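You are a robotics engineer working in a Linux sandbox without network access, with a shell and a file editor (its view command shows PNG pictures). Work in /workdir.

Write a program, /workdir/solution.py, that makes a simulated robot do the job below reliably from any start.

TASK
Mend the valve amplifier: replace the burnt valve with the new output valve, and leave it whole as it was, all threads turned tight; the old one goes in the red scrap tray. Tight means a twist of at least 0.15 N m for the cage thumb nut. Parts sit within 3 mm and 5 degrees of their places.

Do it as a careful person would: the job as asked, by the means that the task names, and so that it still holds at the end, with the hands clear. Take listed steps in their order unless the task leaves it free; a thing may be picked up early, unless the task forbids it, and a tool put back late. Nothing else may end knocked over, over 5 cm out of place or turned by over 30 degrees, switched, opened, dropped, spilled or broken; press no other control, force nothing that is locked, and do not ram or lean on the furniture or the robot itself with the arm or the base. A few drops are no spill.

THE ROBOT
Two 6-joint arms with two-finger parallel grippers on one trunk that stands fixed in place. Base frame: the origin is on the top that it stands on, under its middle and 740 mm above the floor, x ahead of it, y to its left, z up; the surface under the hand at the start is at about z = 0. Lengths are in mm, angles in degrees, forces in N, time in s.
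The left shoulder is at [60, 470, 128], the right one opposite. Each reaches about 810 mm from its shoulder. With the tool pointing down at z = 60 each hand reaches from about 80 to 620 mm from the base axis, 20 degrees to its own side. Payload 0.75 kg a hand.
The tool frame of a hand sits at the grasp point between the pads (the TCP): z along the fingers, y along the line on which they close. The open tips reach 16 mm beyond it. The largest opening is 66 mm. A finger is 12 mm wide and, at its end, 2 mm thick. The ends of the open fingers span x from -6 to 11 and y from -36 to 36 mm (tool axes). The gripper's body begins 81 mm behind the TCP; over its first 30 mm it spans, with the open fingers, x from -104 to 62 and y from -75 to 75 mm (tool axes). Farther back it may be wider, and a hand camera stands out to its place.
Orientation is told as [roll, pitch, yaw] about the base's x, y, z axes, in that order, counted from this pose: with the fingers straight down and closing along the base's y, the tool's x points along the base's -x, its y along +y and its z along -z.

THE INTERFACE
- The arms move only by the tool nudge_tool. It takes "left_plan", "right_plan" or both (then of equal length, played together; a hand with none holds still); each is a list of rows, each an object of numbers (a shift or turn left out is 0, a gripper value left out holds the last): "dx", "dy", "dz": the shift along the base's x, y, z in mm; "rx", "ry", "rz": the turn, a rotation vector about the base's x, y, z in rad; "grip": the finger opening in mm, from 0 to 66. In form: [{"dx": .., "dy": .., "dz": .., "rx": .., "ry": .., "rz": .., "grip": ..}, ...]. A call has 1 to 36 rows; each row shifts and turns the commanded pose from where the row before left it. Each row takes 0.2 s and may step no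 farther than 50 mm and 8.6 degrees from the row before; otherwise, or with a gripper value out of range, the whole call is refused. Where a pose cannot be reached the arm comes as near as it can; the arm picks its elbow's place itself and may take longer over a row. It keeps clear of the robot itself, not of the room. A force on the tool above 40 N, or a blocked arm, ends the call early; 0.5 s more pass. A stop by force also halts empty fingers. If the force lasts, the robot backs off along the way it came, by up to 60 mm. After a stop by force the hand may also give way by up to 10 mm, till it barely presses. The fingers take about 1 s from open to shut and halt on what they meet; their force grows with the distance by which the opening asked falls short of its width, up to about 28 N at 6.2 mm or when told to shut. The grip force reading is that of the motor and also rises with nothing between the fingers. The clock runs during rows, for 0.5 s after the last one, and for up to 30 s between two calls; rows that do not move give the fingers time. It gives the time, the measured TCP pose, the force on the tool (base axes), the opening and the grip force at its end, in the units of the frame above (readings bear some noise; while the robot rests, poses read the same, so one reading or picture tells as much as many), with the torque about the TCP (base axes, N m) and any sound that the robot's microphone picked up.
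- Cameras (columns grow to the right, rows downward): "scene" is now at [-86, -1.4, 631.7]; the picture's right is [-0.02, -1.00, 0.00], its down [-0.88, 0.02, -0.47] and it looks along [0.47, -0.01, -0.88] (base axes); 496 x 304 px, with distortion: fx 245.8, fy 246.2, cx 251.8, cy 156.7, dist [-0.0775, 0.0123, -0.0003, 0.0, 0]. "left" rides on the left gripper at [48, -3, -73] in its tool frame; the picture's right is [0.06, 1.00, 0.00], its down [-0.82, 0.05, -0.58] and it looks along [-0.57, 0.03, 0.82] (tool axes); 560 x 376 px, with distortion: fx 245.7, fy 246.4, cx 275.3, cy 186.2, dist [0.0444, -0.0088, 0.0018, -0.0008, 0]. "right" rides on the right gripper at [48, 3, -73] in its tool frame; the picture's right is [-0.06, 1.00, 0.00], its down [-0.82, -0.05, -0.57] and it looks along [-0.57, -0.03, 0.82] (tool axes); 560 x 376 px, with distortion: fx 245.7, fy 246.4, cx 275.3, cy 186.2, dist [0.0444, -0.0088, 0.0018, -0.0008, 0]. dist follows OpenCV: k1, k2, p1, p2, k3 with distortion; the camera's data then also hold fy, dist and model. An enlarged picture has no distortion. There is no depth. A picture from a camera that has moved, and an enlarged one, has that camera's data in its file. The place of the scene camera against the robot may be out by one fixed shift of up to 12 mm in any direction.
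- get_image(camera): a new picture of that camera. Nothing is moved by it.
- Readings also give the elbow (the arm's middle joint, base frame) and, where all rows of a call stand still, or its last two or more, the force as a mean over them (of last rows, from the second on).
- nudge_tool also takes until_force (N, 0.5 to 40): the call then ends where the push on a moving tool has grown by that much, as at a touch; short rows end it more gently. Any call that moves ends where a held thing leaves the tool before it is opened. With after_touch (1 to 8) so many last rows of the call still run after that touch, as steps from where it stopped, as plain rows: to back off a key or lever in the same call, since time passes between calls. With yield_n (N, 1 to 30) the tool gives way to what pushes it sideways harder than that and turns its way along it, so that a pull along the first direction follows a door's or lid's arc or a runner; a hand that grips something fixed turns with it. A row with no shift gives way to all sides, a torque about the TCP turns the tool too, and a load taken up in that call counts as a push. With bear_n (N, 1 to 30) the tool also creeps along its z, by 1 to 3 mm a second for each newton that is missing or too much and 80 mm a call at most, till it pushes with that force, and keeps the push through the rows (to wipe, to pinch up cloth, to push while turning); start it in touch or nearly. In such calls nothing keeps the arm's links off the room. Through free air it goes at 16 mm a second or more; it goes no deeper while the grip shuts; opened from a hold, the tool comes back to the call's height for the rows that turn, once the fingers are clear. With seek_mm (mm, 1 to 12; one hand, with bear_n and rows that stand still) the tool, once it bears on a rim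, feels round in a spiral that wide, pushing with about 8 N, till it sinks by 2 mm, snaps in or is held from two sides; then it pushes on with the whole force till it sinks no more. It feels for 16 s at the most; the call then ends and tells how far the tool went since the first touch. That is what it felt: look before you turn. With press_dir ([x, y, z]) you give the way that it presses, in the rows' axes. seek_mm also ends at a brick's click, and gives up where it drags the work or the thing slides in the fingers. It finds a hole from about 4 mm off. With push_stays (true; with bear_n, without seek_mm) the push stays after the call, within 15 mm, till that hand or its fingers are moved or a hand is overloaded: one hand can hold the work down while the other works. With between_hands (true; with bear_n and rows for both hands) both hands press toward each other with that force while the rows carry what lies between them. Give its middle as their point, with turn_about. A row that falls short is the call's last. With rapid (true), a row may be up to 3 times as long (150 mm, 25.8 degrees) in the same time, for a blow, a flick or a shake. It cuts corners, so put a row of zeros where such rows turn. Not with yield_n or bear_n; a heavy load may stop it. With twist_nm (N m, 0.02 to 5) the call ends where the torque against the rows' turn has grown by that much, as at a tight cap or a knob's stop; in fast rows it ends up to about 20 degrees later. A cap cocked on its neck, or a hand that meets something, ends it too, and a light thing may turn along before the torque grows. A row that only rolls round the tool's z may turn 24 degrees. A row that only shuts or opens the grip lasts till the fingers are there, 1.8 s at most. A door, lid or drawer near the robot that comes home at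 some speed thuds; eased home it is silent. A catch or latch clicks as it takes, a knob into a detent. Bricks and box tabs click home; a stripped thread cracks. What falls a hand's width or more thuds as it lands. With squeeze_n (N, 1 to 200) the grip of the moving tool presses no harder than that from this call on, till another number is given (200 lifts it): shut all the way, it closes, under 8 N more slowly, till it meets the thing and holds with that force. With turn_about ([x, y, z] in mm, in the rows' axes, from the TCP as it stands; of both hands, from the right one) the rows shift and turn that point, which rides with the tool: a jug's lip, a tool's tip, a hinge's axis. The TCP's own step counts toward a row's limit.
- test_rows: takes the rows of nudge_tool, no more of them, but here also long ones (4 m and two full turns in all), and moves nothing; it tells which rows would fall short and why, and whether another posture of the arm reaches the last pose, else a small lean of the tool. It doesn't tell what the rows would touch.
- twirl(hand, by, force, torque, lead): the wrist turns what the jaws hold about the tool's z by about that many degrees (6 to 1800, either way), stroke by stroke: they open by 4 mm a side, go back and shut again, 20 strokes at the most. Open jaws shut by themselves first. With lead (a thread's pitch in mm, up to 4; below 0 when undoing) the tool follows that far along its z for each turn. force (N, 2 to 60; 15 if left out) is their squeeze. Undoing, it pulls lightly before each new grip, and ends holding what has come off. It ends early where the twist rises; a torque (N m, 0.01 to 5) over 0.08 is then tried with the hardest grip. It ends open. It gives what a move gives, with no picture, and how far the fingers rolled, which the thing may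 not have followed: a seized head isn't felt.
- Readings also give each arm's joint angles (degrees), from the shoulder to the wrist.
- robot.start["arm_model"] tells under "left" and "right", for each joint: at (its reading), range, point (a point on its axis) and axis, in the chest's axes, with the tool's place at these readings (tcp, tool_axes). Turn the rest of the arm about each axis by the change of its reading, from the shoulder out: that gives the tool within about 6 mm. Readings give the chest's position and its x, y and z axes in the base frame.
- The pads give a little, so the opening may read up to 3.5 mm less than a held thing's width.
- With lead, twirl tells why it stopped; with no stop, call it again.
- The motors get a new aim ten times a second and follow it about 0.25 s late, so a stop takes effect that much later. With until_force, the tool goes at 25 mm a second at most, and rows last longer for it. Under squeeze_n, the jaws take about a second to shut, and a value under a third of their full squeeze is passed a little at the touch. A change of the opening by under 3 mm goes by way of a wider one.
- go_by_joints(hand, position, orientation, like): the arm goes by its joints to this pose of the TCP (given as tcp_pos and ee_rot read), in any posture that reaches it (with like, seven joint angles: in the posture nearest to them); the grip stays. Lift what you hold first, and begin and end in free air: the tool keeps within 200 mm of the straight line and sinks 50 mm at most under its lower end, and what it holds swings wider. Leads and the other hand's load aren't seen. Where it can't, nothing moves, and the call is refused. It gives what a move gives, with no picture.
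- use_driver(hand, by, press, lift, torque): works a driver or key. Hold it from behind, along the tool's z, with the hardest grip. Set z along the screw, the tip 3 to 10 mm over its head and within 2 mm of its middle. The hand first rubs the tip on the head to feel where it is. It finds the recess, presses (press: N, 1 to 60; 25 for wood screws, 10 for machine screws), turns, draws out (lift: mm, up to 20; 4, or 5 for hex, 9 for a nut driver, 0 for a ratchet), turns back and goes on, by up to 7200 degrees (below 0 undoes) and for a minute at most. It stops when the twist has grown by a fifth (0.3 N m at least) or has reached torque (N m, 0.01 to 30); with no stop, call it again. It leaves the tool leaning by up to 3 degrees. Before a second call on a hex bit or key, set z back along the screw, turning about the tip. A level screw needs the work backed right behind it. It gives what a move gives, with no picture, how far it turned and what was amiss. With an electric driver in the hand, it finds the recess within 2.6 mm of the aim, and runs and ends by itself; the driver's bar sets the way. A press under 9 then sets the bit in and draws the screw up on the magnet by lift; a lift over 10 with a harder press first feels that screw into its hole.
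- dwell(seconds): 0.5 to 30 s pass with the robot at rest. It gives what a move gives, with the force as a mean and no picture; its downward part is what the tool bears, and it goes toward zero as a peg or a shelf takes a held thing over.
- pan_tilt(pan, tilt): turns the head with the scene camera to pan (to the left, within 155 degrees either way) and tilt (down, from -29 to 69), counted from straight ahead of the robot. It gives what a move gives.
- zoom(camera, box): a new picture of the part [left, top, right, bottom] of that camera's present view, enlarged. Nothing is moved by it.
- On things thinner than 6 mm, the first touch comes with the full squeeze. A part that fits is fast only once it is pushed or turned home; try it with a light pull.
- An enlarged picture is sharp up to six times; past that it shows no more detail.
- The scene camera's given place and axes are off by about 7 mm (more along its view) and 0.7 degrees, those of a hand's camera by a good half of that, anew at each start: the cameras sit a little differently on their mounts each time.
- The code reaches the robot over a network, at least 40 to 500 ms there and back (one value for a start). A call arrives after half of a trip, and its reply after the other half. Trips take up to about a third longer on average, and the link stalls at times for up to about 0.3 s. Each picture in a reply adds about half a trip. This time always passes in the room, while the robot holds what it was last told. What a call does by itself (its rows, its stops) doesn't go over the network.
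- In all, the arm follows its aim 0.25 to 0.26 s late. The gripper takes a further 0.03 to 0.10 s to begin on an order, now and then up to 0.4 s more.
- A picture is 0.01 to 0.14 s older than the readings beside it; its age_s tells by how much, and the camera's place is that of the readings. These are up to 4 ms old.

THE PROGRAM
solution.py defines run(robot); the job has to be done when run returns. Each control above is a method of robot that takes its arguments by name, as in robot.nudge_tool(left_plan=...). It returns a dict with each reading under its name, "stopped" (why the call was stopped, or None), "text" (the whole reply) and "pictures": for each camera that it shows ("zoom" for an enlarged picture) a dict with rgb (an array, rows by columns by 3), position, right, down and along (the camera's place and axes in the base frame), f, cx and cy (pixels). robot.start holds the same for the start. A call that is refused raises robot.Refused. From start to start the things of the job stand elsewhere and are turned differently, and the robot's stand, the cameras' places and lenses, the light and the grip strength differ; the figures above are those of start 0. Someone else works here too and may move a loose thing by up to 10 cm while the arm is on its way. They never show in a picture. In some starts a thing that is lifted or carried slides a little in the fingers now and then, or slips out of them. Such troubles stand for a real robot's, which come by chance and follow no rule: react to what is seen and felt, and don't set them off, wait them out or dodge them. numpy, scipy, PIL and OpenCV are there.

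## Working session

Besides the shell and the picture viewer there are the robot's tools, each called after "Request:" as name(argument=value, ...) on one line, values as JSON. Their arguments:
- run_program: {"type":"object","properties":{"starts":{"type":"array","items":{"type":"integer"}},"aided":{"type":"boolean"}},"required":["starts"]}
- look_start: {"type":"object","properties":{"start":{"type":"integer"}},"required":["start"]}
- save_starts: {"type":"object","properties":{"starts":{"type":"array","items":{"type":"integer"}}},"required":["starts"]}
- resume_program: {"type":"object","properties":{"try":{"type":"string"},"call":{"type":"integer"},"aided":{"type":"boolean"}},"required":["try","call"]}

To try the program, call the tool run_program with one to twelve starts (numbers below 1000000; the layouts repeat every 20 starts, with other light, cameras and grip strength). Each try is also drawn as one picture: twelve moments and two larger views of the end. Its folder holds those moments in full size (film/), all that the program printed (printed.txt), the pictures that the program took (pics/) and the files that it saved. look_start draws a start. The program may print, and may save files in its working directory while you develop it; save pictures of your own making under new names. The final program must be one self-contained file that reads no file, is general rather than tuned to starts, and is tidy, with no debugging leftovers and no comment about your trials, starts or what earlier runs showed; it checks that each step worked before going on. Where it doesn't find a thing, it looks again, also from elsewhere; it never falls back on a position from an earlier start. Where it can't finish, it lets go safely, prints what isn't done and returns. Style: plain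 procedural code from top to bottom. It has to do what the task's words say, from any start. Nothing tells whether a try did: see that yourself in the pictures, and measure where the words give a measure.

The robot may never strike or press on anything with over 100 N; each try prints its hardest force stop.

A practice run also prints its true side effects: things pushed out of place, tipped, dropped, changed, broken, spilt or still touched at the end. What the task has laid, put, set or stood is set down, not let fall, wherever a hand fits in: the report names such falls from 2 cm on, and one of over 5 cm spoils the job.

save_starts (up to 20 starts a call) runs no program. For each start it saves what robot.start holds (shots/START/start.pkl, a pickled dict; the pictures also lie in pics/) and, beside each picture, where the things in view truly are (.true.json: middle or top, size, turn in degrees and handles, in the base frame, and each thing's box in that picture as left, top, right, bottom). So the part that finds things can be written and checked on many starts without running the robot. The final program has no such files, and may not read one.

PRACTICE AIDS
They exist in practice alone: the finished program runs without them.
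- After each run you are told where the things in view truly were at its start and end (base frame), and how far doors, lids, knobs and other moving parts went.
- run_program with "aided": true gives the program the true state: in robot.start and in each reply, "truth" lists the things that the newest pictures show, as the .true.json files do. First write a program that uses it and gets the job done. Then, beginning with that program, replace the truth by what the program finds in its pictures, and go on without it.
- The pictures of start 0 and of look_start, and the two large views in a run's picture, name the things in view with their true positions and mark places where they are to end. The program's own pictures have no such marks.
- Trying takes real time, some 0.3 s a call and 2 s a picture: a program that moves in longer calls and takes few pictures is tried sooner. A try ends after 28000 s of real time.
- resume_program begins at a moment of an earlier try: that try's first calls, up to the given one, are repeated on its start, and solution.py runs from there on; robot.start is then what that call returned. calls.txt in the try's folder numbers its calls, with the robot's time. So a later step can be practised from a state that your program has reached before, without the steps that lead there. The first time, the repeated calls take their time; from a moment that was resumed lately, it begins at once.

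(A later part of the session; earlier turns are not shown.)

Request:
run_program(starts=[501,503,504,506,507,508,510,511,514,515,517,519], aided=true)

```text
start 501: the program ran to its end; ended at 842 s after 342 calls; force stops 0; side effects: none; picture: runs/058_start501/film.png
truly, at the start (base frame, mm): valve cage middle [252.0, 50.0, 104.0], turned -90.0 degrees; output valve middle [252.0, 104.0, 100.0], turned -90.0 degrees; output valve middle [114.0, 111.0, 43.0], turned -36.0 degrees; rectifier valve middle [252.0, -4.0, 100.0], turned -90.0 degrees; cage thumb nut middle [252.0, 172.0, 68.0], turned -90.0 degrees; cage thumb nut middle [252.0, -72.0, 68.0], turned -90.0 degrees; burnt valve middle [252.0, 50.0, 100.0], turned -90.0 degrees; red scrap tray top [345.0, -225.0, 4.0], turned -90.0 degrees; amplifier chassis middle [293.0, 50.0, 62.0], turned -90.0 degrees; scrap tray middle [345.0, -225.0, 17.0], turned -90.0 degrees; valve holder middle [235.0, -270.0, 10.0], turned 0.0 degrees; leaflet middle [577.0, -54.0, 133.0], turned -97.0 degrees
truly, at the end (base frame, mm): valve cage middle [251.0, 50.0, 104.0], turned -90.0 degrees; output valve middle [252.0, 104.0, 100.0], turned -90.0 degrees; output valve middle [252.0, 50.0, 100.0], turned -89.0 degrees; rectifier valve middle [252.0, -4.0, 100.0], turned -90.0 degrees; cage thumb nut middle [252.0, 172.0, 67.0], turned -81.0 degrees; cage thumb nut middle [252.0, -72.0, 67.0], turned -9.0 degrees; burnt valve middle [335.0, -222.0, 19.0], turned 174.0 degrees; red scrap tray top [345.0, -225.0, 4.0], turned -90.0 degrees; valve holder middle [235.0, -270.0, 10.0], turned 0.0 degrees; scrap tray middle [345.0, -225.0, 17.0], turned -90.0 degrees; amplifier chassis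 middle [293.0, 50.0, 62.0], turned -90.0 degrees
The amplifier is mended.

start 503: the program ran to its end; ended at 1420 s after 748 calls; force stops 0; side effects: none; picture: runs/058_start503/film.png
truly, at the start (base frame, mm): valve cage middle [252.0, 50.0, 104.0], turned -90.0 degrees; output valve middle [252.0, 104.0, 100.0], turned -90.0 degrees; output valve middle [114.0, 8.0, 43.0], turned 144.0 degrees; rectifier valve middle [252.0, -4.0, 100.0], turned -90.0 degrees; cage thumb nut middle [252.0, 172.0, 68.0], turned -90.0 degrees; cage thumb nut middle [252.0, -72.0, 68.0], turned -90.0 degrees; burnt valve middle [252.0, 50.0, 100.0], turned -90.0 degrees; red scrap tray top [345.0, -225.0, 4.0], turned -90.0 degrees; amplifier chassis middle [293.0, 50.0, 62.0], turned -90.0 degrees; scrap tray middle [345.0, -225.0, 17.0], turned -90.0 degrees; leaflet middle [532.0, -54.0, 133.0], turned -89.0 degrees; valve holder middle [235.0, -270.0, 10.0], turned 0.0 degrees
truly, at the end (base frame, mm): valve cage middle [252.0, 49.0, 104.0], turned -90.0 degrees; output valve middle [252.0, 104.0, 100.0], turned -90.0 degrees; output valve middle [252.0, 50.0, 100.0], turned -90.0 degrees; rectifier valve middle [252.0, -4.0, 100.0], turned -90.0 degrees; cage thumb nut middle [252.0, 172.0, 67.0], turned -53.0 degrees; cage thumb nut middle [252.0, -72.0, 67.0], turned 163.0 degrees; burnt valve middle [343.0, -218.0, 19.0], turned 169.0 degrees; red scrap tray top [345.0, -225.0, 4.0], turned -90.0 degrees; valve holder middle [235.0, -270.0, 10.0], turned 0.0 degrees; scrap tray middle [345.0, -225.0, 17.0], turned -90.0 degrees; amplifier chassis middle [293.0, 50.0, 62.0], turned -90.0 degrees; leaflet middle [532.0, -54.0,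 133.0], turned -89.0 degrees
undoing the thumb nuts: the left nut slipped out of the fingers
putting the thumb nuts on: the fingers did not get the left nut
putting the thumb nuts on: the fingers did not get the left nut
putting the thumb nuts on: the fingers did not get the left nut
putting the thumb nuts on: the fingers did not get the left nut
putting the thumb nuts on: the fingers did not get the left nut
putting the thumb nuts on: the fingers did not get the left nut
putting the thumb nuts on: the fingers did not get the left nut
putting the thumb nuts on: the fingers did not get the left nut
The amplifier is mended.

start 504: the program ran to its end; ended at 1088 s after 500 calls; force stops 0; side effects: none; picture: runs/058_start504/film.png
truly, at the start (base frame, mm): valve cage middle [202.0, 100.0, 104.0], turned -90.0 degrees; output valve middle [202.0, 154.0, 100.0], turned -90.0 degrees; output valve middle [60.0, 93.0, 43.0], turned -83.0 degrees; rectifier valve middle [202.0, 46.0, 100.0], turned -90.0 degrees; cage thumb nut middle [202.0, 222.0, 68.0], turned -90.0 degrees; cage thumb nut middle [202.0, -22.0, 68.0], turned -90.0 degrees; burnt valve middle [202.0, 100.0, 100.0], turned -90.0 degrees; red scrap tray top [295.0, -175.0, 4.0], turned -90.0 degrees; amplifier chassis middle [243.0, 100.0, 62.0], turned -90.0 degrees; leaflet middle [520.0, 64.0, 133.0], turned -82.0 degrees; valve holder middle [185.0, -220.0, 10.0], turned 0.0 degrees; scrap tray middle [295.0, -175.0, 17.0], turned -90.0 degrees
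truly, at the end (base frame, mm): valve cage middle [203.0, 100.0, 104.0], turned -90.0 degrees; output valve middle [202.0, 154.0, 100.0], turned -90.0 degrees; output valve middle [202.0, 100.0, 100.0], turned -90.0 degrees; rectifier valve middle [202.0, 46.0, 100.0], turned -90.0 degrees; cage thumb nut middle [202.0, 222.0, 67.0], turned 134.0 degrees; cage thumb nut middle [202.0, -22.0, 67.0], turned -49.0 degrees; burnt valve middle [304.0, -179.0, 19.0], turned -6.0 degrees; red scrap tray top [295.0, -175.0, 4.0], turned -90.0 degrees; valve holder middle [185.0, -220.0, 10.0], turned 0.0 degrees; scrap tray middle [295.0, -175.0, 17.0], turned -90.0 degrees; amplifier chassis middle [243.0, 100.0, 62.0], turned -90.0 degrees; leaflet middle [520.0, 64.0, 133.0], turned -82.0 degrees
undoing the thumb nuts: the left nut slipped out of the fingers
fitting the new valve: the new valve slipped out of the fingers
fitting the new valve: the new valve slipped out of the fingers
The amplifier is mended.

start 506: the program ran to its end; ended at 829 s after 386 calls; force stops 0; side effects: none; picture: runs/058_start506/film.png
truly, at the start (base frame, mm): valve cage middle [252.0, 50.0, 104.0], turned -90.0 degrees; output valve middle [252.0, 104.0, 100.0], turned -90.0 degrees; output valve middle [102.0, -216.0, 43.0], turned -77.0 degrees; rectifier valve middle [252.0, -4.0, 100.0], turned -90.0 degrees; cage thumb nut middle [252.0, 172.0, 68.0], turned -90.0 degrees; cage thumb nut middle [252.0, -72.0, 68.0], turned -90.0 degrees; burnt valve middle [252.0, 50.0, 100.0], turned -90.0 degrees; red scrap tray top [345.0, -225.0, 4.0], turned -90.0 degrees; amplifier chassis middle [293.0, 50.0, 62.0], turned -90.0 degrees; scrap tray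 middle [345.0, -225.0, 17.0], turned -90.0 degrees; valve holder middle [235.0, -270.0, 10.0], turned 0.0 degrees; leaflet middle [508.0, -26.0, 133.0], turned -90.0 degrees
truly, at the end (base frame, mm): valve cage middle [252.0, 50.0, 104.0], turned -90.0 degrees; output valve middle [252.0, 104.0, 100.0], turned -90.0 degrees; output valve middle [252.0, 50.0, 100.0], turned -89.0 degrees; rectifier valve middle [252.0, -4.0, 100.0], turned -90.0 degrees; cage thumb nut middle [252.0, 172.0, 67.0], turned -67.0 degrees; cage thumb nut middle [252.0, -72.0, 67.0], turned 169.0 degrees; burnt valve middle [353.0, -219.0, 19.0], turned 6.0 degrees; red scrap tray top [345.0, -225.0, 4.0], turned -90.0 degrees; valve holder middle [235.0, -270.0, 10.0], turned 0.0 degrees; scrap tray middle [345.0, -225.0, 17.0], turned -90.0 degrees; amplifier chassis middle [293.0, 50.0, 62.0], turned -90.0 degrees; leaflet middle [508.0, -26.0, 133.0], turned -90.0 degrees
fitting the new valve: dropped, and held again
The amplifier is mended.

start 507: the program ran to its end; ended at 1148 s after 477 calls; force stops 0; side effects: none; picture: runs/058_start507/film.png
truly, at the start (base frame, mm): valve cage middle [152.0, 0.0, 104.0], turned -90.0 degrees; output valve middle [152.0, 54.0, 100.0], turned -90.0 degrees; output valve middle [41.0, -135.0, 43.0], turned 90.0 degrees; rectifier valve middle [152.0, -54.0, 100.0], turned -90.0 degrees; cage thumb nut middle [152.0, 122.0, 68.0], turned -90.0 degrees; cage thumb nut middle [152.0, -122.0, 68.0], turned -90.0 degrees; burnt valve middle [152.0, 0.0, 100.0], turned -90.0 degrees; red scrap tray top [245.0, -275.0, 4.0], turned -90.0 degrees; scrap tray middle [245.0, -275.0, 17.0], turned -90.0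 degrees; amplifier chassis middle [193.0, 0.0, 62.0], turned -90.0 degrees; valve holder middle [135.0, -320.0, 10.0], turned 0.0 degrees; leaflet middle [454.0, 48.0, 133.0], turned -77.0 degrees
truly, at the end (base frame, mm): valve cage middle [152.0, 0.0, 104.0], turned -90.0 degrees; output valve middle [152.0, 54.0, 100.0], turned -90.0 degrees; output valve middle [152.0, 0.0, 100.0], turned -90.0 degrees; rectifier valve middle [152.0, -54.0, 100.0], turned -90.0 degrees; cage thumb nut middle [152.0, 122.0, 67.0], turned -78.0 degrees; cage thumb nut middle [152.0, -122.0, 67.0], turned -55.0 degrees; burnt valve middle [243.0, -269.0, 19.0], turned -11.0 degrees; red scrap tray top [245.0, -275.0, 4.0], turned -90.0 degrees; scrap tray middle [245.0, -275.0, 17.0], turned -90.0 degrees; valve holder middle [135.0, -320.0, 10.0], turned 0.0 degrees; leaflet middle [454.0, 48.0, 133.0], turned -77.0 degrees; amplifier chassis middle [193.0, 0.0, 62.0], turned -90.0 degrees
fitting the new valve: the new valve slipped out of the fingers
The amplifier is mended.

start 508: the program ran to its end; ended at 564 s after 268 calls; force stops 0; side effects: none; picture: runs/058_start508/film.png
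truly, at the start (base frame, mm): valve cage middle [202.0, 50.0, 104.0], turned -90.0 degrees; output valve middle [202.0, 104.0, 100.0], turned -90.0 degrees; output valve middle [5.0, -183.0, 43.0], turned 43.0 degrees; rectifier valve middle [202.0, -4.0, 100.0], turned -90.0 degrees; cage thumb nut middle [202.0, 172.0, 68.0], turned -90.0 degrees; cage thumb nut middle [202.0, -72.0, 68.0], turned -90.0 degrees; burnt valve middle [202.0, 50.0, 100.0], turned -90.0 degrees; red scrap tray top [295.0, -225.0, 4.0], turned -90.0 degrees; amplifier chassis middle [243.0, 50.0, 62.0], turned -90.0 degrees; scrap tray middle [295.0, -225.0, 17.0], turned -90.0 degrees; valve holder middle [185.0, -270.0, 10.0], turned 0.0 degrees; leaflet middle [514.0, -5.0, 133.0], turned -84.0 degrees
truly, at the end (base frame, mm): valve cage middle [292.0, 374.0, 48.0], turned -90.0 degrees; output valve middle [202.0, 104.0, 100.0], turned -90.0 degrees; output valve middle [202.0, 50.0, 100.0], turned -90.0 degrees; rectifier valve middle [202.0, -4.0, 100.0], turned -90.0 degrees; cage thumb nut middle [197.0, 253.0, 10.0], turned -75.0 degrees; cage thumb nut middle [112.0, -136.0, 10.0], turned 2.0 degrees; burnt valve middle [293.0, -230.0, 19.0], turned 11.0 degrees; red scrap tray top [295.0, -225.0, 4.0], turned -90.0 degrees; scrap tray middle [295.0, -225.0, 17.0], turned -90.0 degrees; valve holder middle [185.0, -270.0, 10.0], turned 0.0 degrees; amplifier chassis middle [243.0, 50.0, 62.0], turned -90.0 degrees; leaflet middle [514.0, -5.0, 133.0], turned -84.0 degrees
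undoing the thumb nuts: the left nut slipped out of the fingers
putting the cage back: the cage is not where it was
putting the cage back: the left hand finds no clear way
putting the cage back: the left hand finds no clear way
putting the cage back: the left hand finds no clear way
putting the cage back: the left hand finds no clear way
putting the cage back: the left hand finds no clear way
putting the cage back: the left hand finds no clear way
putting the cage back: the left hand finds no clear way
putting the cage back: the left hand finds no clear way
Not done: putting the cage back, putting the thumb nuts on, tightening the thumb nuts, the last check.

start 510: the program ran to its end; ended at 1023 s after 499 calls; force stops 0; side effects: none; picture: runs/058_start510/film.png
truly, at the start (base frame, mm): valve cage middle [252.0, 50.0, 104.0], turned -90.0 degrees; output valve middle [252.0, 104.0, 100.0], turned -90.0 degrees; output valve middle [109.0, 129.0, 43.0], turned 42.0 degrees; rectifier valve middle [252.0, -4.0, 100.0], turned -90.0 degrees; cage thumb nut middle [252.0, 172.0, 68.0], turned -90.0 degrees; cage thumb nut middle [252.0, -72.0, 68.0], turned -90.0 degrees; burnt valve middle [252.0, 50.0, 100.0], turned -90.0 degrees; red scrap tray top [345.0, -225.0, 4.0], turned -90.0 degrees; amplifier chassis middle [293.0, 50.0, 62.0], turned -90.0 degrees; scrap tray middle [345.0, -225.0, 17.0], turned -90.0 degrees; leaflet middle [540.0, 30.0, 133.0], turned -97.0 degrees; valve holder middle [235.0, -270.0, 10.0], turned 0.0 degrees
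truly, at the end (base frame, mm): valve cage middle [252.0, 50.0, 104.0], turned -90.0 degrees; output valve middle [252.0, 104.0, 100.0], turned -90.0 degrees; output valve middle [252.0, 50.0, 100.0], turned -90.0 degrees; rectifier valve middle [252.0, -4.0, 100.0], turned -90.0 degrees; cage thumb nut middle [252.0, 172.0, 67.0], turned -83.0 degrees; cage thumb nut middle [252.0, -72.0, 67.0], turned -17.0 degrees; burnt valve middle [343.0, -218.0, 19.0], turned 170.0 degrees; red scrap tray top [345.0, -225.0, 4.0], turned -90.0 degrees; valve holder middle [235.0, -270.0, 10.0], turned 0.0 degrees; scrap tray middle [345.0, -225.0, 17.0], turned -90.0 degrees; amplifier chassis middle [293.0, 50.0, 62.0], turned -90.0 degrees; leaflet middle [540.0, 30.0, 133.0], turned -97.0 degrees
fitting the new valve: the new valve slipped out of the fingers
putting the cage back: the cage slipped out of the fingers
The amplifier is mended.

start 511: the program ran to its end; ended at 900 s after 447 calls; force stops 0; side effects: none; picture: runs/058_start511/film.png
truly, at the start (base frame, mm): valve cage middle [252.0, 50.0, 104.0], turned -90.0 degrees; output valve middle [252.0, 104.0, 100.0], turned -90.0 degrees; output valve middle [110.0, -11.0, 43.0], turned -134.0 degrees; rectifier valve middle [252.0, -4.0, 100.0], turned -90.0 degrees; cage thumb nut middle [252.0, 172.0, 68.0], turned -90.0 degrees; cage thumb nut middle [252.0, -72.0, 68.0], turned -90.0 degrees; burnt valve middle [252.0, 50.0, 100.0], turned -90.0 degrees; red scrap tray top [345.0, -225.0, 4.0], turned -90.0 degrees; amplifier chassis middle [293.0, 50.0, 62.0], turned -90.0 degrees; scrap tray middle [345.0, -225.0, 17.0], turned -90.0 degrees; valve holder middle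 [235.0, -270.0, 10.0], turned 0.0 degrees; leaflet middle [583.0, 143.0, 133.0], turned -91.0 degrees
truly, at the end (base frame, mm): valve cage middle [252.0, 50.0, 104.0], turned -90.0 degrees; output valve middle [252.0, 104.0, 100.0], turned -90.0 degrees; output valve middle [252.0, 50.0, 100.0], turned -90.0 degrees; rectifier valve middle [252.0, -4.0, 100.0], turned -90.0 degrees; cage thumb nut middle [252.0, 172.0, 67.0], turned -63.0 degrees; cage thumb nut middle [252.0, -72.0, 67.0], turned -3.0 degrees; burnt valve middle [345.0, -219.0, 19.0], turned 170.0 degrees; red scrap tray top [345.0, -225.0, 4.0], turned -90.0 degrees; valve holder middle [235.0, -270.0, 10.0], turned 0.0 degrees; scrap tray middle [345.0, -225.0, 17.0], turned -90.0 degrees; amplifier chassis middle [293.0, 50.0, 62.0], turned -90.0 degrees; leaflet middle [583.0, 143.0, 133.0], turned -91.0 degrees
undoing the thumb nuts: the right nut slipped out of the fingers
The amplifier is mended.

start 514: the program ran to its end; ended at 920 s after 338 calls; force stops 0; side effects: none; picture: runs/058_start514/film.png
truly, at the start (base frame, mm): valve cage middle [252.0, 50.0, 104.0], turned -90.0 degrees; output valve middle [252.0, 104.0, 100.0], turned -90.0 degrees; output valve middle [43.0, -88.0, 43.0], turned 140.0 degrees; rectifier valve middle [252.0, -4.0, 100.0], turned -90.0 degrees; cage thumb nut middle [252.0, 172.0, 68.0], turned -90.0 degrees; cage thumb nut middle [252.0, -72.0, 68.0], turned -90.0 degrees; burnt valve middle [252.0, 50.0, 100.0], turned -90.0 degrees; red scrap tray top [345.0, -225.0, 4.0], turned -90.0 degrees; amplifier chassis middle [293.0, 50.0, 62.0], turned -90.0 degrees; scrap tray middle [345.0, -225.0, 17.0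], turned -90.0 degrees; leaflet middle [526.0, 29.0, 133.0], turned -95.0 degrees; valve holder middle [235.0, -270.0, 10.0], turned 0.0 degrees
truly, at the end (base frame, mm): valve cage middle [251.0, 51.0, 104.0], turned -90.0 degrees; output valve middle [252.0, 104.0, 100.0], turned -90.0 degrees; output valve middle [252.0, 50.0, 100.0], turned -89.0 degrees; rectifier valve middle [252.0, -4.0, 100.0], turned -90.0 degrees; cage thumb nut middle [252.0, 172.0, 67.0], turned -68.0 degrees; cage thumb nut middle [252.0, -72.0, 67.0], turned 94.0 degrees; burnt valve middle [346.0, -220.0, 19.0], turned 169.0 degrees; red scrap tray top [345.0, -225.0, 4.0], turned -90.0 degrees; valve holder middle [235.0, -270.0, 10.0], turned 0.0 degrees; scrap tray middle [345.0, -225.0, 17.0], turned -90.0 degrees; amplifier chassis middle [293.0, 50.0, 62.0], turned -90.0 degrees; leaflet middle [526.0, 29.0, 133.0], turned -95.0 degrees
The amplifier is mended.

start 515: the program ran to its end; ended at 972 s after 477 calls; force stops 0; side effects: none; picture: runs/058_start515/film.png
truly, at the start (base frame, mm): valve cage middle [152.0, 100.0, 104.0], turned -90.0 degrees; output valve middle [152.0, 154.0, 100.0], turned -90.0 degrees; output valve middle [63.0, 90.0, 43.0], turned -73.0 degrees; rectifier valve middle [152.0, 46.0, 100.0], turned -90.0 degrees; cage thumb nut middle [152.0, 222.0, 68.0], turned -90.0 degrees; cage thumb nut middle [152.0, -22.0, 68.0], turned -90.0 degrees; burnt valve middle [152.0, 100.0, 100.0], turned -90.0 degrees; red scrap tray top [245.0, -175.0, 4.0], turned -90.0 degrees; leaflet middle [422.0, 226.0, 133.0], turned -97.0 degrees; amplifier chassis middle [193.0, 100.0, 62.0], turned -90.0 degrees;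 valve holder middle [135.0, -220.0, 10.0], turned 0.0 degrees; scrap tray middle [245.0, -175.0, 17.0], turned -90.0 degrees
truly, at the end (base frame, mm): valve cage middle [152.0, 99.0, 104.0], turned -90.0 degrees; output valve middle [152.0, 154.0, 100.0], turned -90.0 degrees; output valve middle [152.0, 100.0, 100.0], turned -89.0 degrees; rectifier valve middle [152.0, 46.0, 100.0], turned -90.0 degrees; cage thumb nut middle [152.0, 222.0, 67.0], turned -130.0 degrees; cage thumb nut middle [152.0, -22.0, 67.0], turned -18.0 degrees; burnt valve middle [247.0, -178.0, 19.0], turned -169.0 degrees; red scrap tray top [245.0, -175.0, 4.0], turned -90.0 degrees; leaflet middle [422.0, 226.0, 133.0], turned -97.0 degrees; scrap tray middle [245.0, -175.0, 17.0], turned -90.0 degrees; valve holder middle [135.0, -220.0, 10.0], turned 0.0 degrees; amplifier chassis middle [193.0, 100.0, 62.0], turned -90.0 degrees
undoing the thumb nuts: the right nut slipped out of the fingers
fitting the new valve: the new valve slipped out of the fingers
fitting the new valve: the fingers did not get the new valve
The amplifier is mended.

start 517: the program ran to its end; ended at 802 s after 483 calls; force stops 2, the hardest at 47 N; side effects: none; picture: runs/058_start517/film.png
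truly, at the start (base frame, mm): valve cage middle [252.0, 50.0, 104.0], turned -90.0 degrees; output valve middle [252.0, 104.0, 100.0], turned -90.0 degrees; output valve middle [139.0, -160.0, 43.0], turned 107.0 degrees; rectifier valve middle [252.0, -4.0, 100.0], turned -90.0 degrees; cage thumb nut middle [252.0, 172.0, 68.0], turned -90.0 degrees; cage thumb nut middle [252.0, -72.0, 68.0], turned -90.0 degrees; burnt valve middle [252.0, 50.0, 100.0], turned -90.0 degrees; red scrap tray top [345.0, -225.0, 4.0], turned -90.0 degrees; amplifier chassis middle [293.0, 50.0, 62.0], turned -90.0 degrees; scrap tray middle [345.0, -225.0, 17.0], turned -90.0 degrees; valve holder middle [235.0, -270.0, 10.0], turned 0.0 degrees; leaflet middle [541.0, -75.0, 133.0], turned -86.0 degrees
truly, at the end (base frame, mm): valve cage middle [251.0, 50.0, 104.0], turned -90.0 degrees; output valve middle [252.0, 104.0, 100.0], turned -90.0 degrees; output valve middle [252.0, 50.0, 100.0], turned -90.0 degrees; rectifier valve middle [252.0, -4.0, 100.0], turned -90.0 degrees; cage thumb nut middle [248.0, 213.0, 10.0], turned -144.0 degrees; cage thumb nut middle [225.0, -138.0, 10.0], turned 134.0 degrees; burnt valve middle [345.0, -207.0, 20.0], turned 151.0 degrees; red scrap tray top [345.0, -225.0, 4.0], turned -90.0 degrees; valve holder middle [235.0, -270.0, 10.0], turned 0.0 degrees; scrap tray middle [345.0, -225.0, 17.0], turned -90.0 degrees; amplifier chassis middle [293.0, 50.0, 62.0], turned -90.0 degrees; leaflet middle [541.0, -75.0, 133.0], turned -86.0 degrees
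undoing the thumb nuts: the left nut slipped out of the fingers
undoing the thumb nuts: stopped in row 1 (left hand): the held thing left the tool; the commanded pose is now the measured one
laying the burnt valve in the tray: the burnt valve slipped out of the fingers
putting the thumb nuts on: stopped in row 5 (left hand): the force on the tool passed its limit at 47 N (the readings are from after the stop); the commanded pose is now the measured one
putting the thumb nuts on: stopped in row 5 (left hand): the force on the tool passed its limit at 46 N (the readings are from after the stop); the commanded pose is now the measured one
putting the thumb nuts on: the left nut is out of reach
putting the thumb nuts on: the left nut is out of reach
putting the thumb nuts on: the left nut is out of reach
putting the thumb nuts on: the left nut is out of reach
putting the thumb nuts on: the left nut is out of reach
putting the thumb nuts on: the left nut is out of reach
putting the thumb nuts on: the left nut is out of reach
Not done: putting the thumb nuts on, tightening the thumb nuts, the last check.

start 519: the program ran to its end; ended at 829 s after 380 calls; force stops 0; side effects: none; picture: runs/058_start519/film.png
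truly, at the start (base frame, mm): valve cage middle [152.0, 50.0, 104.0], turned -90.0 degrees; output valve middle [152.0, 104.0, 100.0], turned -90.0 degrees; output valve middle [28.0, -116.0, 43.0], turned 137.0 degrees; rectifier valve middle [152.0, -4.0, 100.0], turned -90.0 degrees; cage thumb nut middle [152.0, 172.0, 68.0], turned -90.0 degrees; cage thumb nut middle [152.0, -72.0, 68.0], turned -90.0 degrees; burnt valve middle [152.0, 50.0, 100.0], turned -90.0 degrees; red scrap tray top [245.0, -225.0, 4.0], turned -90.0 degrees; amplifier chassis middle [193.0, 50.0, 62.0], turned -90.0 degrees; scrap tray middle [245.0, -225.0, 17.0], turned -90.0 degrees; leaflet middle [486.0, 145.0, 133.0], turned -99.0 degrees; valve holder middle [135.0, -270.0, 10.0], turned 0.0 degrees
truly, at the end (base frame, mm): valve cage middle [152.0, 50.0, 104.0], turned -90.0 degrees; output valve middle [152.0, 104.0, 100.0], turned -90.0 degrees; output valve middle [152.0, 50.0, 100.0], turned -90.0 degrees; rectifier valve middle [152.0, -4.0, 100.0], turned -90.0 degrees; cage thumb nut middle [152.0, 172.0, 67.0], turned -128.0 degrees; cage thumb nut middle [152.0, -72.0, 67.0], turned -4.0 degrees; burnt valve middle [249.0, -248.0, 20.0], turned -39.0 degrees; red scrap tray top [245.0, -225.0, 4.0], turned -90.0 degrees; scrap tray middle [245.0, -225.0, 17.0], turned -90.0 degrees; valve holder middle [135.0, -270.0, 10.0], turned 0.0 degrees; leaflet middle [486.0, 145.0, 133.0], turned -99.0 degrees; amplifier chassis middle [193.0, 50.0, 62.0], turned -90.0 degrees
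laying the burnt valve in the tray: the burnt valve slipped out of the fingers
The amplifier is mended.
```

```bash
cd /workdir && cat dev/p3_move.py
```

```text
# ---------------------------------------------------------------- moving the soft arms

GIVE = 1 / np.array([43, 265, 227, 10, 37, 10.4])               # of each joint, in rad for a N m
FRICTION = np.array([.26, .45, .42, .1, .1, .3]) * DEG          # how far a joint trails its aim
ARM_WEIGHT = np.array([0, 9, 9, 0, 0, 0])                       # what the motors leave uncarried, in N at the tool
TOO_FINE = np.array([.02, .06, .08, .1, .1, .15]) * DEG         # turns that are not worth trying
MOST_SAG = 2.5 * DEG
ROLL = np.eye(6)[5]


def aims_for(hand, Q, way=0., push=0.):
    """What to command for the joints to stop at Q, having turned that way, while the tool pushes down."""
    axes, points, T = chain(hand, Q)
    lever = np.cross(axes, T[:, None, :3, 3] - points)[..., 2] / 1000
    load = kind(S[hand]['held'])['weight'] if S[hand]['held'] else 0
    return Q + S[hand]['sag'] + FRICTION * way + GIVE * lever * (ARM_WEIGHT + load - push)


def rows_of(hand, plan):
    """Rows for a plan, which is a list of (joint angles, opening or None), each with the aim that it leads to."""
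    rows, last = [], S[hand]['aim']
    for aim, opening in plan:
        step = between(*chain(hand, [last, aim])[2])
        most = 23.5 if np.array_equal(aim[:5], last[:5]) else 8.2
        n = int(1 + max(np.linalg.norm(step[:3]) / 47, np.linalg.norm(step[3:]) / DEG / most))
        aims = [last + (aim - last) * k / n for k in range(n)] + [aim]
        poses = chain(hand, aims)[2]
        for k in range(n):
            row = dict(zip(('dx', 'dy', 'dz', 'rx', 'ry', 'rz'), between(poses[k], poses[k + 1]).round(7).tolist()))
            rows.append((row if opening is None else dict(row, grip=float(opening)), aims[k + 1]))
        last = aim
    return rows


def play(plans, **options):
    """Plays the plans of one hand or of both, and checks that nothing was hit or lost."""
    rows = {hand: rows_of(hand, plan) for hand, plan in plans.items()}
    n = max(map(len, rows.values()))
    for k in range(0, n, 36):
        parts = {hand: (r + [({'dx': 0.}, r[-1][1])] * (n - len(r)))[k:k + 36] for hand, r in rows.items()}
        reply = call('nudge_tool', **{h + '_plan': [row for row, _ in part] for h, part in parts.items()}, **options)
        trouble = reply['stopped'] or 'out of reach' in reply['text'] and 'a pose is out of reach'
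        for hand in SIDE:
            if trouble and (hand in plans or hand + ' hand' in trouble):
                S[hand].update(aim=aims_for(hand, S[hand]['q'])[0], adrift=True)
            elif hand in plans:
                S[hand]['aim'] = parts[hand][-1][1]
        for hand in plans:
            name = S[hand]['held']
            if name and gap(hand) < 0.6 * kind(name)['width']:
                S['at'][name], S[hand]['held'] = tool(hand) @ S[hand]['hold'], None
                S['lost'].add(name)
                raise Missed(f'the {name} slipped out of the fingers')
        if trouble:
            raise Missed(trouble)
    return reply


def aim_anew(hand, q):
    """Sends the arm to the joint angles q outright. Rows only add to the last aim, which a stop leaves in doubt."""
    S[hand].update(sag=np.zeros(6), adrift=False)
    aim = aims_for(hand, q)[0]
    T = reading(hand, aim)
    call('go_by_joints', hand=hand, position=T[:3, 3].tolist(), like=np.insert(aim / DEG, 2, 0).tolist(),
         orientation=Rot.from_matrix(T[:3, :3] @ FINGERS_DOWN).as_euler('xyz', degrees=True).tolist())
    S[hand]['aim'] = aim


def set_grip(hand, opening, **options):
    return play({hand: [(S[hand]['aim'], opening)]}, **options)


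def relax(hand, push=0.):
    """Takes the aim back to where the arm is, so that it no longer presses on what it touches."""
    play({hand: [(aims_for(hand, S[hand]['q'], push=push)[0], None)]})


def follow(hand, Q, opening=None, push=None):
    """Goes through the joint angles Q, a row for each. Without a push the way is free, and the arm's sag is learnt."""
    H = S[hand]
    way = np.clip(np.diff(np.vstack([H['q'], Q]), axis=0) / TOO_FINE * 2, -1, 1) * (abs(Q - H['q']) > TOO_FINE).any(0)
    aims = aims_for(hand, Q, way, (push or 0) * np.linspace(0, 1, len(Q) + 1)[1:, None])
    play({hand: [(aim, opening) for aim in aims] + [(aims[-1], None)]})
    if push is None:
        gain = np.array([.35, .5, .3, .2, .15, .2]) * abs(way[-1])
        H['sag'] = np.clip(H['sag'] + gain * np.clip(Q[-1] - H['q'], -.5 * DEG, .5 * DEG), -MOST_SAG, MOST_SAG)


def move(hand, T, pace=8., opening=None, push=None):
    """Moves the tool straight to T, by so many mm a row."""
    start, Q = tool(hand), [S[hand]['q']]
    step = between(start, T)
    n = int(1 + max(np.linalg.norm(step[:3]) / pace, np.linalg.norm(step[3:]) / DEG / 4))
    for k in range(1, n + 1):
        Q.append(solve(hand, shifted(start, step * k / n), Q[-1]))
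        if Q[-1] is None:
            raise Missed(f'the {hand} hand cannot reach')
    follow(hand, np.array(Q[1:]), opening, push)


def stray(hand, T):
    """How far the fingertips, or the tips of what they hold, are from their places for T. Height counts little."""
    H = S[hand]
    P = put(H['hold'], kind(H['held'])['tips']) if H['held'] else [(0, 20, 10), (0, -20, 10)]
    return np.linalg.norm((put(tool(hand), P) - put(T, P)) * [1, 1, 0.2], axis=1).max()


def settle(hand, T, within=0.6, tries=6):
    """Brings the tool to T exactly."""
    for _ in range(tries):
        if stray(hand, T) < within:
            break
        move(hand, T)
    dbg('settled', hand, _, stray(hand, T), between(tool(hand), T) * [1, 1, 1, 57, 57, 57])


def touch_down(hand, T, heights):
    """Lowers the tool to these heights over T in turn, till it is held up. Tells how far above T it is."""
    for height in heights:
        move(hand, raised(T, height), 2, push=0)
        if tool(hand)[2, 3] - T[2, 3] - height > 5:
            break
    dbg('touched', hand, height, between(tool(hand), T) * [1, 1, 1, 57, 57, 57], S['now'][hand + '_force'])
    return tool(hand)[2, 3] - T[2, 3]


# ---------------------------------------------------------------- keeping clear of things

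BODY_BOXES = ((-30, 30, -75, 75, -111, -81), (-104, -30, -25, 25, -140, -81), (36, 62, -21, 21, -120, -60),
              (-32, 32, -32, 32, -230, -111))
EASY_RANGE = np.array([(-170, 170), (-100, 66), (33, 152), (-70, 70), (25, 120), (-163, 163)]) * DEG
FULL_RANGE = np.array([(-174, 174), (-103, 69), (18, 160), (-80, 80), (15, 125), (-173, 173)]) * DEG
BODY_POINTS = np.vstack([lattice(*[np.linspace(a, b, 2 + (b - a) // 32) for a, b in zip(box[0::2], box[1::2])])
                         for box in BODY_BOXES])
FINGER_POINTS = np.vstack([FINGER_HULL] + [line(FINGER_HULL[a], FINGER_HULL[b], 4)[:, :3]
                                           for a, b in ((1, 3), (0, 7), (2, 4), (2, 6), (4, 5), (1, 6))])


def obstacles(hand, ignore):
    """Rows of (pose, box, rounding): the amplifier, the robot's trunk and shoulders, the other hand, loose things."""
    amp, base = np.eye(4), inv(S['amp'])
    found = [(amp, box, 0) for box in AMP_BOXES + (KNOBS,)]
    found += [(amp, (0, 0, y, y, DECK, 128), 16) for y in (-VALVE_Y, VALVE_Y)]
    found += [(amp, (0, 0, y, y, DECK, 63), 3) for y in (-STUD_Y, STUD_Y)]
    found += [(base, (0, 0, 0, 0, 0, 30), 55), (base, (-12, 12, -12, 12, 0, 95), 27),
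              (base @ frame((10, 0, 0), turn((0, -0.2, 0))), (0, 0, 0, 0, 0, 700), 29)]
    found += [(base, (20, 60, y, y, -100, 60), 95) for y in (-470, 470)]
    found += [(tool(OTHER[hand]), box, 0) for box in BODY_BOXES + ((-20, 20, -45, 45, -81, 16),)]
    for name, T in S['at'].items():
        if name not in ignore and name not in S['lost']:
            found += [(T, box, kind(name)['rounding']) for box in kind(name)['boxes']]
    return found


def room(P, blocks):
    """How far each of the points P is from the nearest obstacle, or from what else stands on the table."""
    nearest = clutter_distance(P)
    for T, box, rounding in blocks:
        Q = put(inv(T), P)
        d = np.maximum(np.array(box[0::2]) - Q, Q - np.array(box[1::2]))
        nearest = np.minimum(nearest, np.linalg.norm(np.maximum(d, 0), axis=-1) + np.minimum(d.max(-1), 0) - rounding)
    return nearest


def clearance(hand, Q, opening, ignore=(), carried=np.zeros((0, 3)), floor=0.):
    """For rows of joint angles: the least room round the gripper, the forearm and the carried points."""
    _, joints, T = true_chain(hand, Q)
    finger, blocks = FINGER_POINTS + [0, opening / 2, 0], obstacles(hand, ignore)
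    P = np.vstack([finger, finger * [1, -1, 1], BODY_POINTS, carried]) @ T[:, :3, :3].transpose(0, 2, 1)
    forearm = joints[:, 4, None] + np.linspace(0, 1, 8)[:, None] * (joints[:, 2] - joints[:, 4])[:, None]
    P += T[:, None, :3, 3]
    return np.min([room(P, blocks).min(1), P[..., 2].min(1) - floor, room(forearm, blocks).min(1) - 40], 0)


def posture(hand, T, limits=EASY_RANGE):
    """Joint angles within the limits that bring the tool to T; or None."""
    arm, q = S[hand]['model'], np.array([0, 15, 75, 0, 90, 0]) * DEG
    out, was = put(S['amp'] @ T, (0, 0, -200)) - arm['point'][1], reading(hand, q)[:3, 3] - arm['point'][1]
    if not 230 < np.linalg.norm(out) < 615:
        return None
    q[0] = arm['axis'][0, 2] * wrap((np.arctan2(out[1], out[0]) - np.arctan2(was[1], was[0])) / DEG) * DEG
    axes, _, now = (part[0] for part in true_chain(hand, q))
    q[5] = np.arctan2(axes[5] @ np.cross(now[:3, 1], T[:3, 1]), now[:3, 1] @ T[:3, 1])
    q = solve(hand, T, q)
    if q is None:
        return None
    q[5] = wrap(q[5] / DEG) * DEG
    return q if (np.clip(q, *limits.T) == q).all() else None


def fits_at(hand, poses, opening, ignore=(), margin=4.):
    """Whether the hand reaches all these poses and has that much room there. Only the table may be nearer."""
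    Q = []
    for T in poses:
        Q.append(posture(hand, T))
        if Q[-1] is None or abs(Q[-1][5] - Q[0][5]) > 2:
            return False
        if clearance(hand, Q[-1], opening, ignore, floor=1 - margin)[0] < margin:
            return False
    return True


def eased(hand, stops, pace):
    """Joint angles, row by row, that lead gently from stop to stop."""
    Q = []
    for a, b in zip(stops, stops[1:]):
        far = np.linalg.norm(between(*chain(hand, [a, b])[2])[:3])
        t = np.linspace(0, 1, int(2 + 1.5 * max(far / pace, np.abs(b - a).max() / DEG / 7)))[1:, None]
        Q.append(a + (b - a) * t * t * (3 - 2 * t))
    return np.vstack(Q)


def way_points(hand, goal, top):
    """Joint angles for places round the two ends of a way and round its middle, up to well over the height top."""
    found = []
    for q, wide in ((S[hand]['q'], 70), (goal, 70), ((S[hand]['q'] + goal) / 2, 140)):
        T = true_chain(hand, q)[2][0]
        heights = np.r_[np.arange(top - 60, T[2, 3], -60), top + np.array([0, 35, 80, 140])]
        found += [solve(hand, frame(T[:3, 3] * [1, 1, 0] + shift, T[:3, :3]), q)
                  for shift in lattice(span(wide, 70), span(wide, 70), heights)]
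    return [q for q in found if q is not None and (np.clip(q, *FULL_RANGE.T) == q).all()]


def clear_way(hand, goal, opening, margin):
    """The stops of a short way to the joint angles goal that keeps that margin, but for its tight ends; or None."""
    H = S[hand]
    carried = put(H['hold'], kind(H['held'])['hull']) if H['held'] else np.zeros((0, 3))
    stops = np.array([H['q'], goal])
    ends, at_ends = true_chain(hand, stops)[2][:, :3, 3], clearance(hand, stops, opening, carried=carried)

    def is_clear(Q):
        far = np.linalg.norm(true_chain(hand, Q)[2][:, None, :3, 3] - ends, axis=2)
        return clearance(hand, Q, opening, carried=carried) > np.minimum((at_ends + 0.2 * far).min(1) - 2, margin)

    if not is_clear(eased(hand, stops, 18)).all():
        more = np.array(way_points(hand, goal, ends[:, 2].max()) + [goal])
        stops = np.vstack([stops, more[is_clear(more)]])
    places = np.c_[true_chain(hand, stops)[2][:, :3, 3], 60 * stops]
    cost, checked = 30 + np.linalg.norm(places[:, None] - places, axis=2), set()
    for _ in range(1500):
        onward, way = dijkstra(cost, indices=1, return_predecessors=True)[1], [0]
        if onward[0] < 0:
            break
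        while way[-1] != 1:
            way.append(onward[way[-1]])
        for a, b in zip(way, way[1:]):
            if (a, b) not in checked and not is_clear(eased(hand, stops[[a, b]], 18)).all():
                cost[a, b] = cost[b, a] = np.inf
                break
            checked.add((a, b))
        else:
            dbg('travel', hand, _, places[way[1:], :3].round().tolist(), 'ends', at_ends, margin)
            return stops[way]
    return None


def travel(hand, T, opening=None):
    """Goes to T by a short way that is clear."""
    goal = posture(hand, T, FULL_RANGE)
    if goal is None:
        raise Missed(f'the {hand} hand cannot reach')
    for margin in (14, 3):
        stops = clear_way(hand, goal, max(gap(hand), opening or 0), margin)
        if stops is not None:
            follow(hand, eased(hand, stops, 20 if S[hand]['held'] else 32), opening)
            if S[hand]['adrift']:
                aim_anew(hand, goal)
            return
    raise Missed(f'the {hand} hand finds no clear way')
```

```bash
cd /workdir && sed -n '/STEP putting the cage back/,$p' runs/058_start508/dbg.txt | cut -c1-230 | head -40
```

```text
[205] STEP putting the cage back 416.20
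[205] travel right 0 [[79.0, -382.0, 260.0]] ends [ 18.   163.16] 14
[208] tray at [  92.4  -275.16    0.  ] score 0.79 n 160 x [-0.8  -0.86  0.05] [ 0.11 -0.24  0.17]
[209] left nut at [ -5.13 204.03   0.  ] score 0.60 n 85 x [-0.1  -0.16  0.01] [ 0.01 -0.   -0.  ]
[210] right nut at [ -90.3  -186.94    0.  ] score 0.56 n 71 x [-0.8  -0.28 -0.04] [ 0.02  0.01 -0.  ]
[211] cage at [ 89.03 325.26   0.  ] score 0.89 n 337 x [1.57 1.66 0.01] [0.23 0.02 0.21]
[212] burnt valve at [  89.4  -280.38    4.  ] score 0.75 n 174 x [-1.16  1.03 -0.24] [ 0.04 -0.04  1.2 ]
[212] survey {'tray': '[  92.46 -275.2     0.05] tilt [ 0.11 -0.24] yaw 0.2', 'left nut': '[ -5.12 203.99   0.01] tilt [ 0.01 -0.  ] yaw 0.0', 'right nut': '[ -90.2  -187.1    -0.05] tilt [0.03 0.02] yaw -0.0', 'cage': '[ 88.91 32
[212] take cage left [ 88.94 325.06  93.51] tilt [0.23 0.02] yaw -89.8
[212] travel left 0 [[89.0, 325.0, 151.0]] ends [108.25  38.96] 14
[214] bearing left score 0.75 n 160 x [-0.2   0.22  0.48] [ 0.1  -0.02  0.01]
[214] sight cage score 0.79 n 173 x [-0.47 -1.61  0.48] [-0.57  0.16 -0.13]
[216] settled left 2 1.30 [-1.25  0.26 -0.76  0.05  0.07 -0.09]
[217] bearing left score 0.64 n 124 x [ 0.08  0.22 -0.2 ] [0.03 0.03 0.01]
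[217] sight cage score 0.22 n 160 x [ 1.06  9.59 -1.53] [ 0.05 -0.18  2.39]
[217] TROUBLE putting the cage back the cage is not where it was 
[220] travel left 0 [[70.0, 298.0, 260.0]] ends [ 44.3  104.43] 14
[224] amp score 0.82 n 438 x [-0.52 -0.86  0.52] [-0.04  0.24 -0.07]
[224] amp moved by [ 0.   -0.02 -0.  ] -0.06
[226] tray at [  92.67 -275.12    0.  ] score 0.74 n 160 x [-1.06 -0.76 -0.07] [ 0.16 -0.22  0.1 ]
[227] left nut at [ -5.33 203.99   0.  ] score 0.59 n 85 x [ 0.27 -0.03  0.06] [ 0.02 -0.02 -0.  ]
[228] right nut at [ -90.01 -187.18    0.  ] score 0.58 n 71 x [-0.26  0.08 -0.04] [0.02 0.01 0.  ]
[229] cage at [ 88.13 323.73   0.  ] score 0.87 n 342 x [ 2.66 -0.06 -2.12] [-0.21 -0.14 -0.64]
[230] burnt valve at [  89.73 -280.34    4.  ] score 0.72 n 174 x [ 0.76 -1.01 -0.19] [ 0.09 -0.04  1.17]
[230] survey {'tray': '[  92.48 -275.04   -0.07] tilt [ 0.16 -0.22] yaw 0.1', 'left nut': '[ -4.95 204.08   0.06] tilt [ 0.02 -0.02] yaw 0.0', 'right nut': '[ -90.16 -186.98   -0.04] tilt [0.02 0.01] yaw -0.0', 'cage': '[175.85 31
[232] tray at [  92.41 -275.09    0.  ] score 0.76 n 160 x [-0.94 -0.81  0.  ] [ 0.15 -0.27  0.15]
[233] left nut at [ -4.95 204.07   0.  ] score 0.60 n 85 x [-0.15 -0.1   0.04] [ 0.02 -0.02 -0.  ]
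[234] right nut at [ -90.16 -186.99    0.  ] score 0.58 n 71 x [-0.25 -0.1  -0.03] [0.02 0.01 0.  ]
[235] cage at [175.8  310.43   0.  ] score 0.86 n 342 x [1.28 1.3  0.16] [ 0.4  -0.06  2.75]
[236] burnt valve at [  89.4  -280.14    4.  ] score 0.73 n 174 x [-1.26  1.15 -0.22] [ 0.06 -0.04  1.23]
[236] survey {'tray': '[  92.35 -275.06    0.  ] tilt [ 0.15 -0.27] yaw 0.2', 'left nut': '[ -4.99 204.09   0.04] tilt [ 0.02 -0.02] yaw 0.0', 'right nut': '[ -90.3  -186.97   -0.03] tilt [0.02 0.01] yaw -0.0', 'cage': '[175.45 31
[236] take cage left [175.37 309.73  93.66] tilt [ 0.4  -0.05] yaw -87.3
[236] travel left 0 [[175.0, 309.0, 151.0]] ends [106.09  27.89] 14
[238] bearing left score 0.70 n 196 x [-0.53  1.35  1.11] [ 0.02 -0.19  0.07]
[238] sight cage score 0.73 n 174 x [-0.93 -3.23 -0.98] [-0.36  0.16 -0.22]
[239] settled left 1 0.87 [-0.41 -0.68  0.05 -0.03  0.01 -0.25]
[240] bearing left score 0.70 n 134 x [0.1  0.09 0.05] [ 0.01 -0.01  0.04]
[240] sight cage score 0.74 n 173 x [ 0.04 -0.05  0.22] [-0.08  0.11 -0.03]
[243] settled left 3 0.44 [ 0.15 -0.35 -0.08 -0.09  0.01 -0.14]
[244] settled left 0 0.72 [-0.64 -0.13 -0.98  0.07  0.19 -0.18]
```

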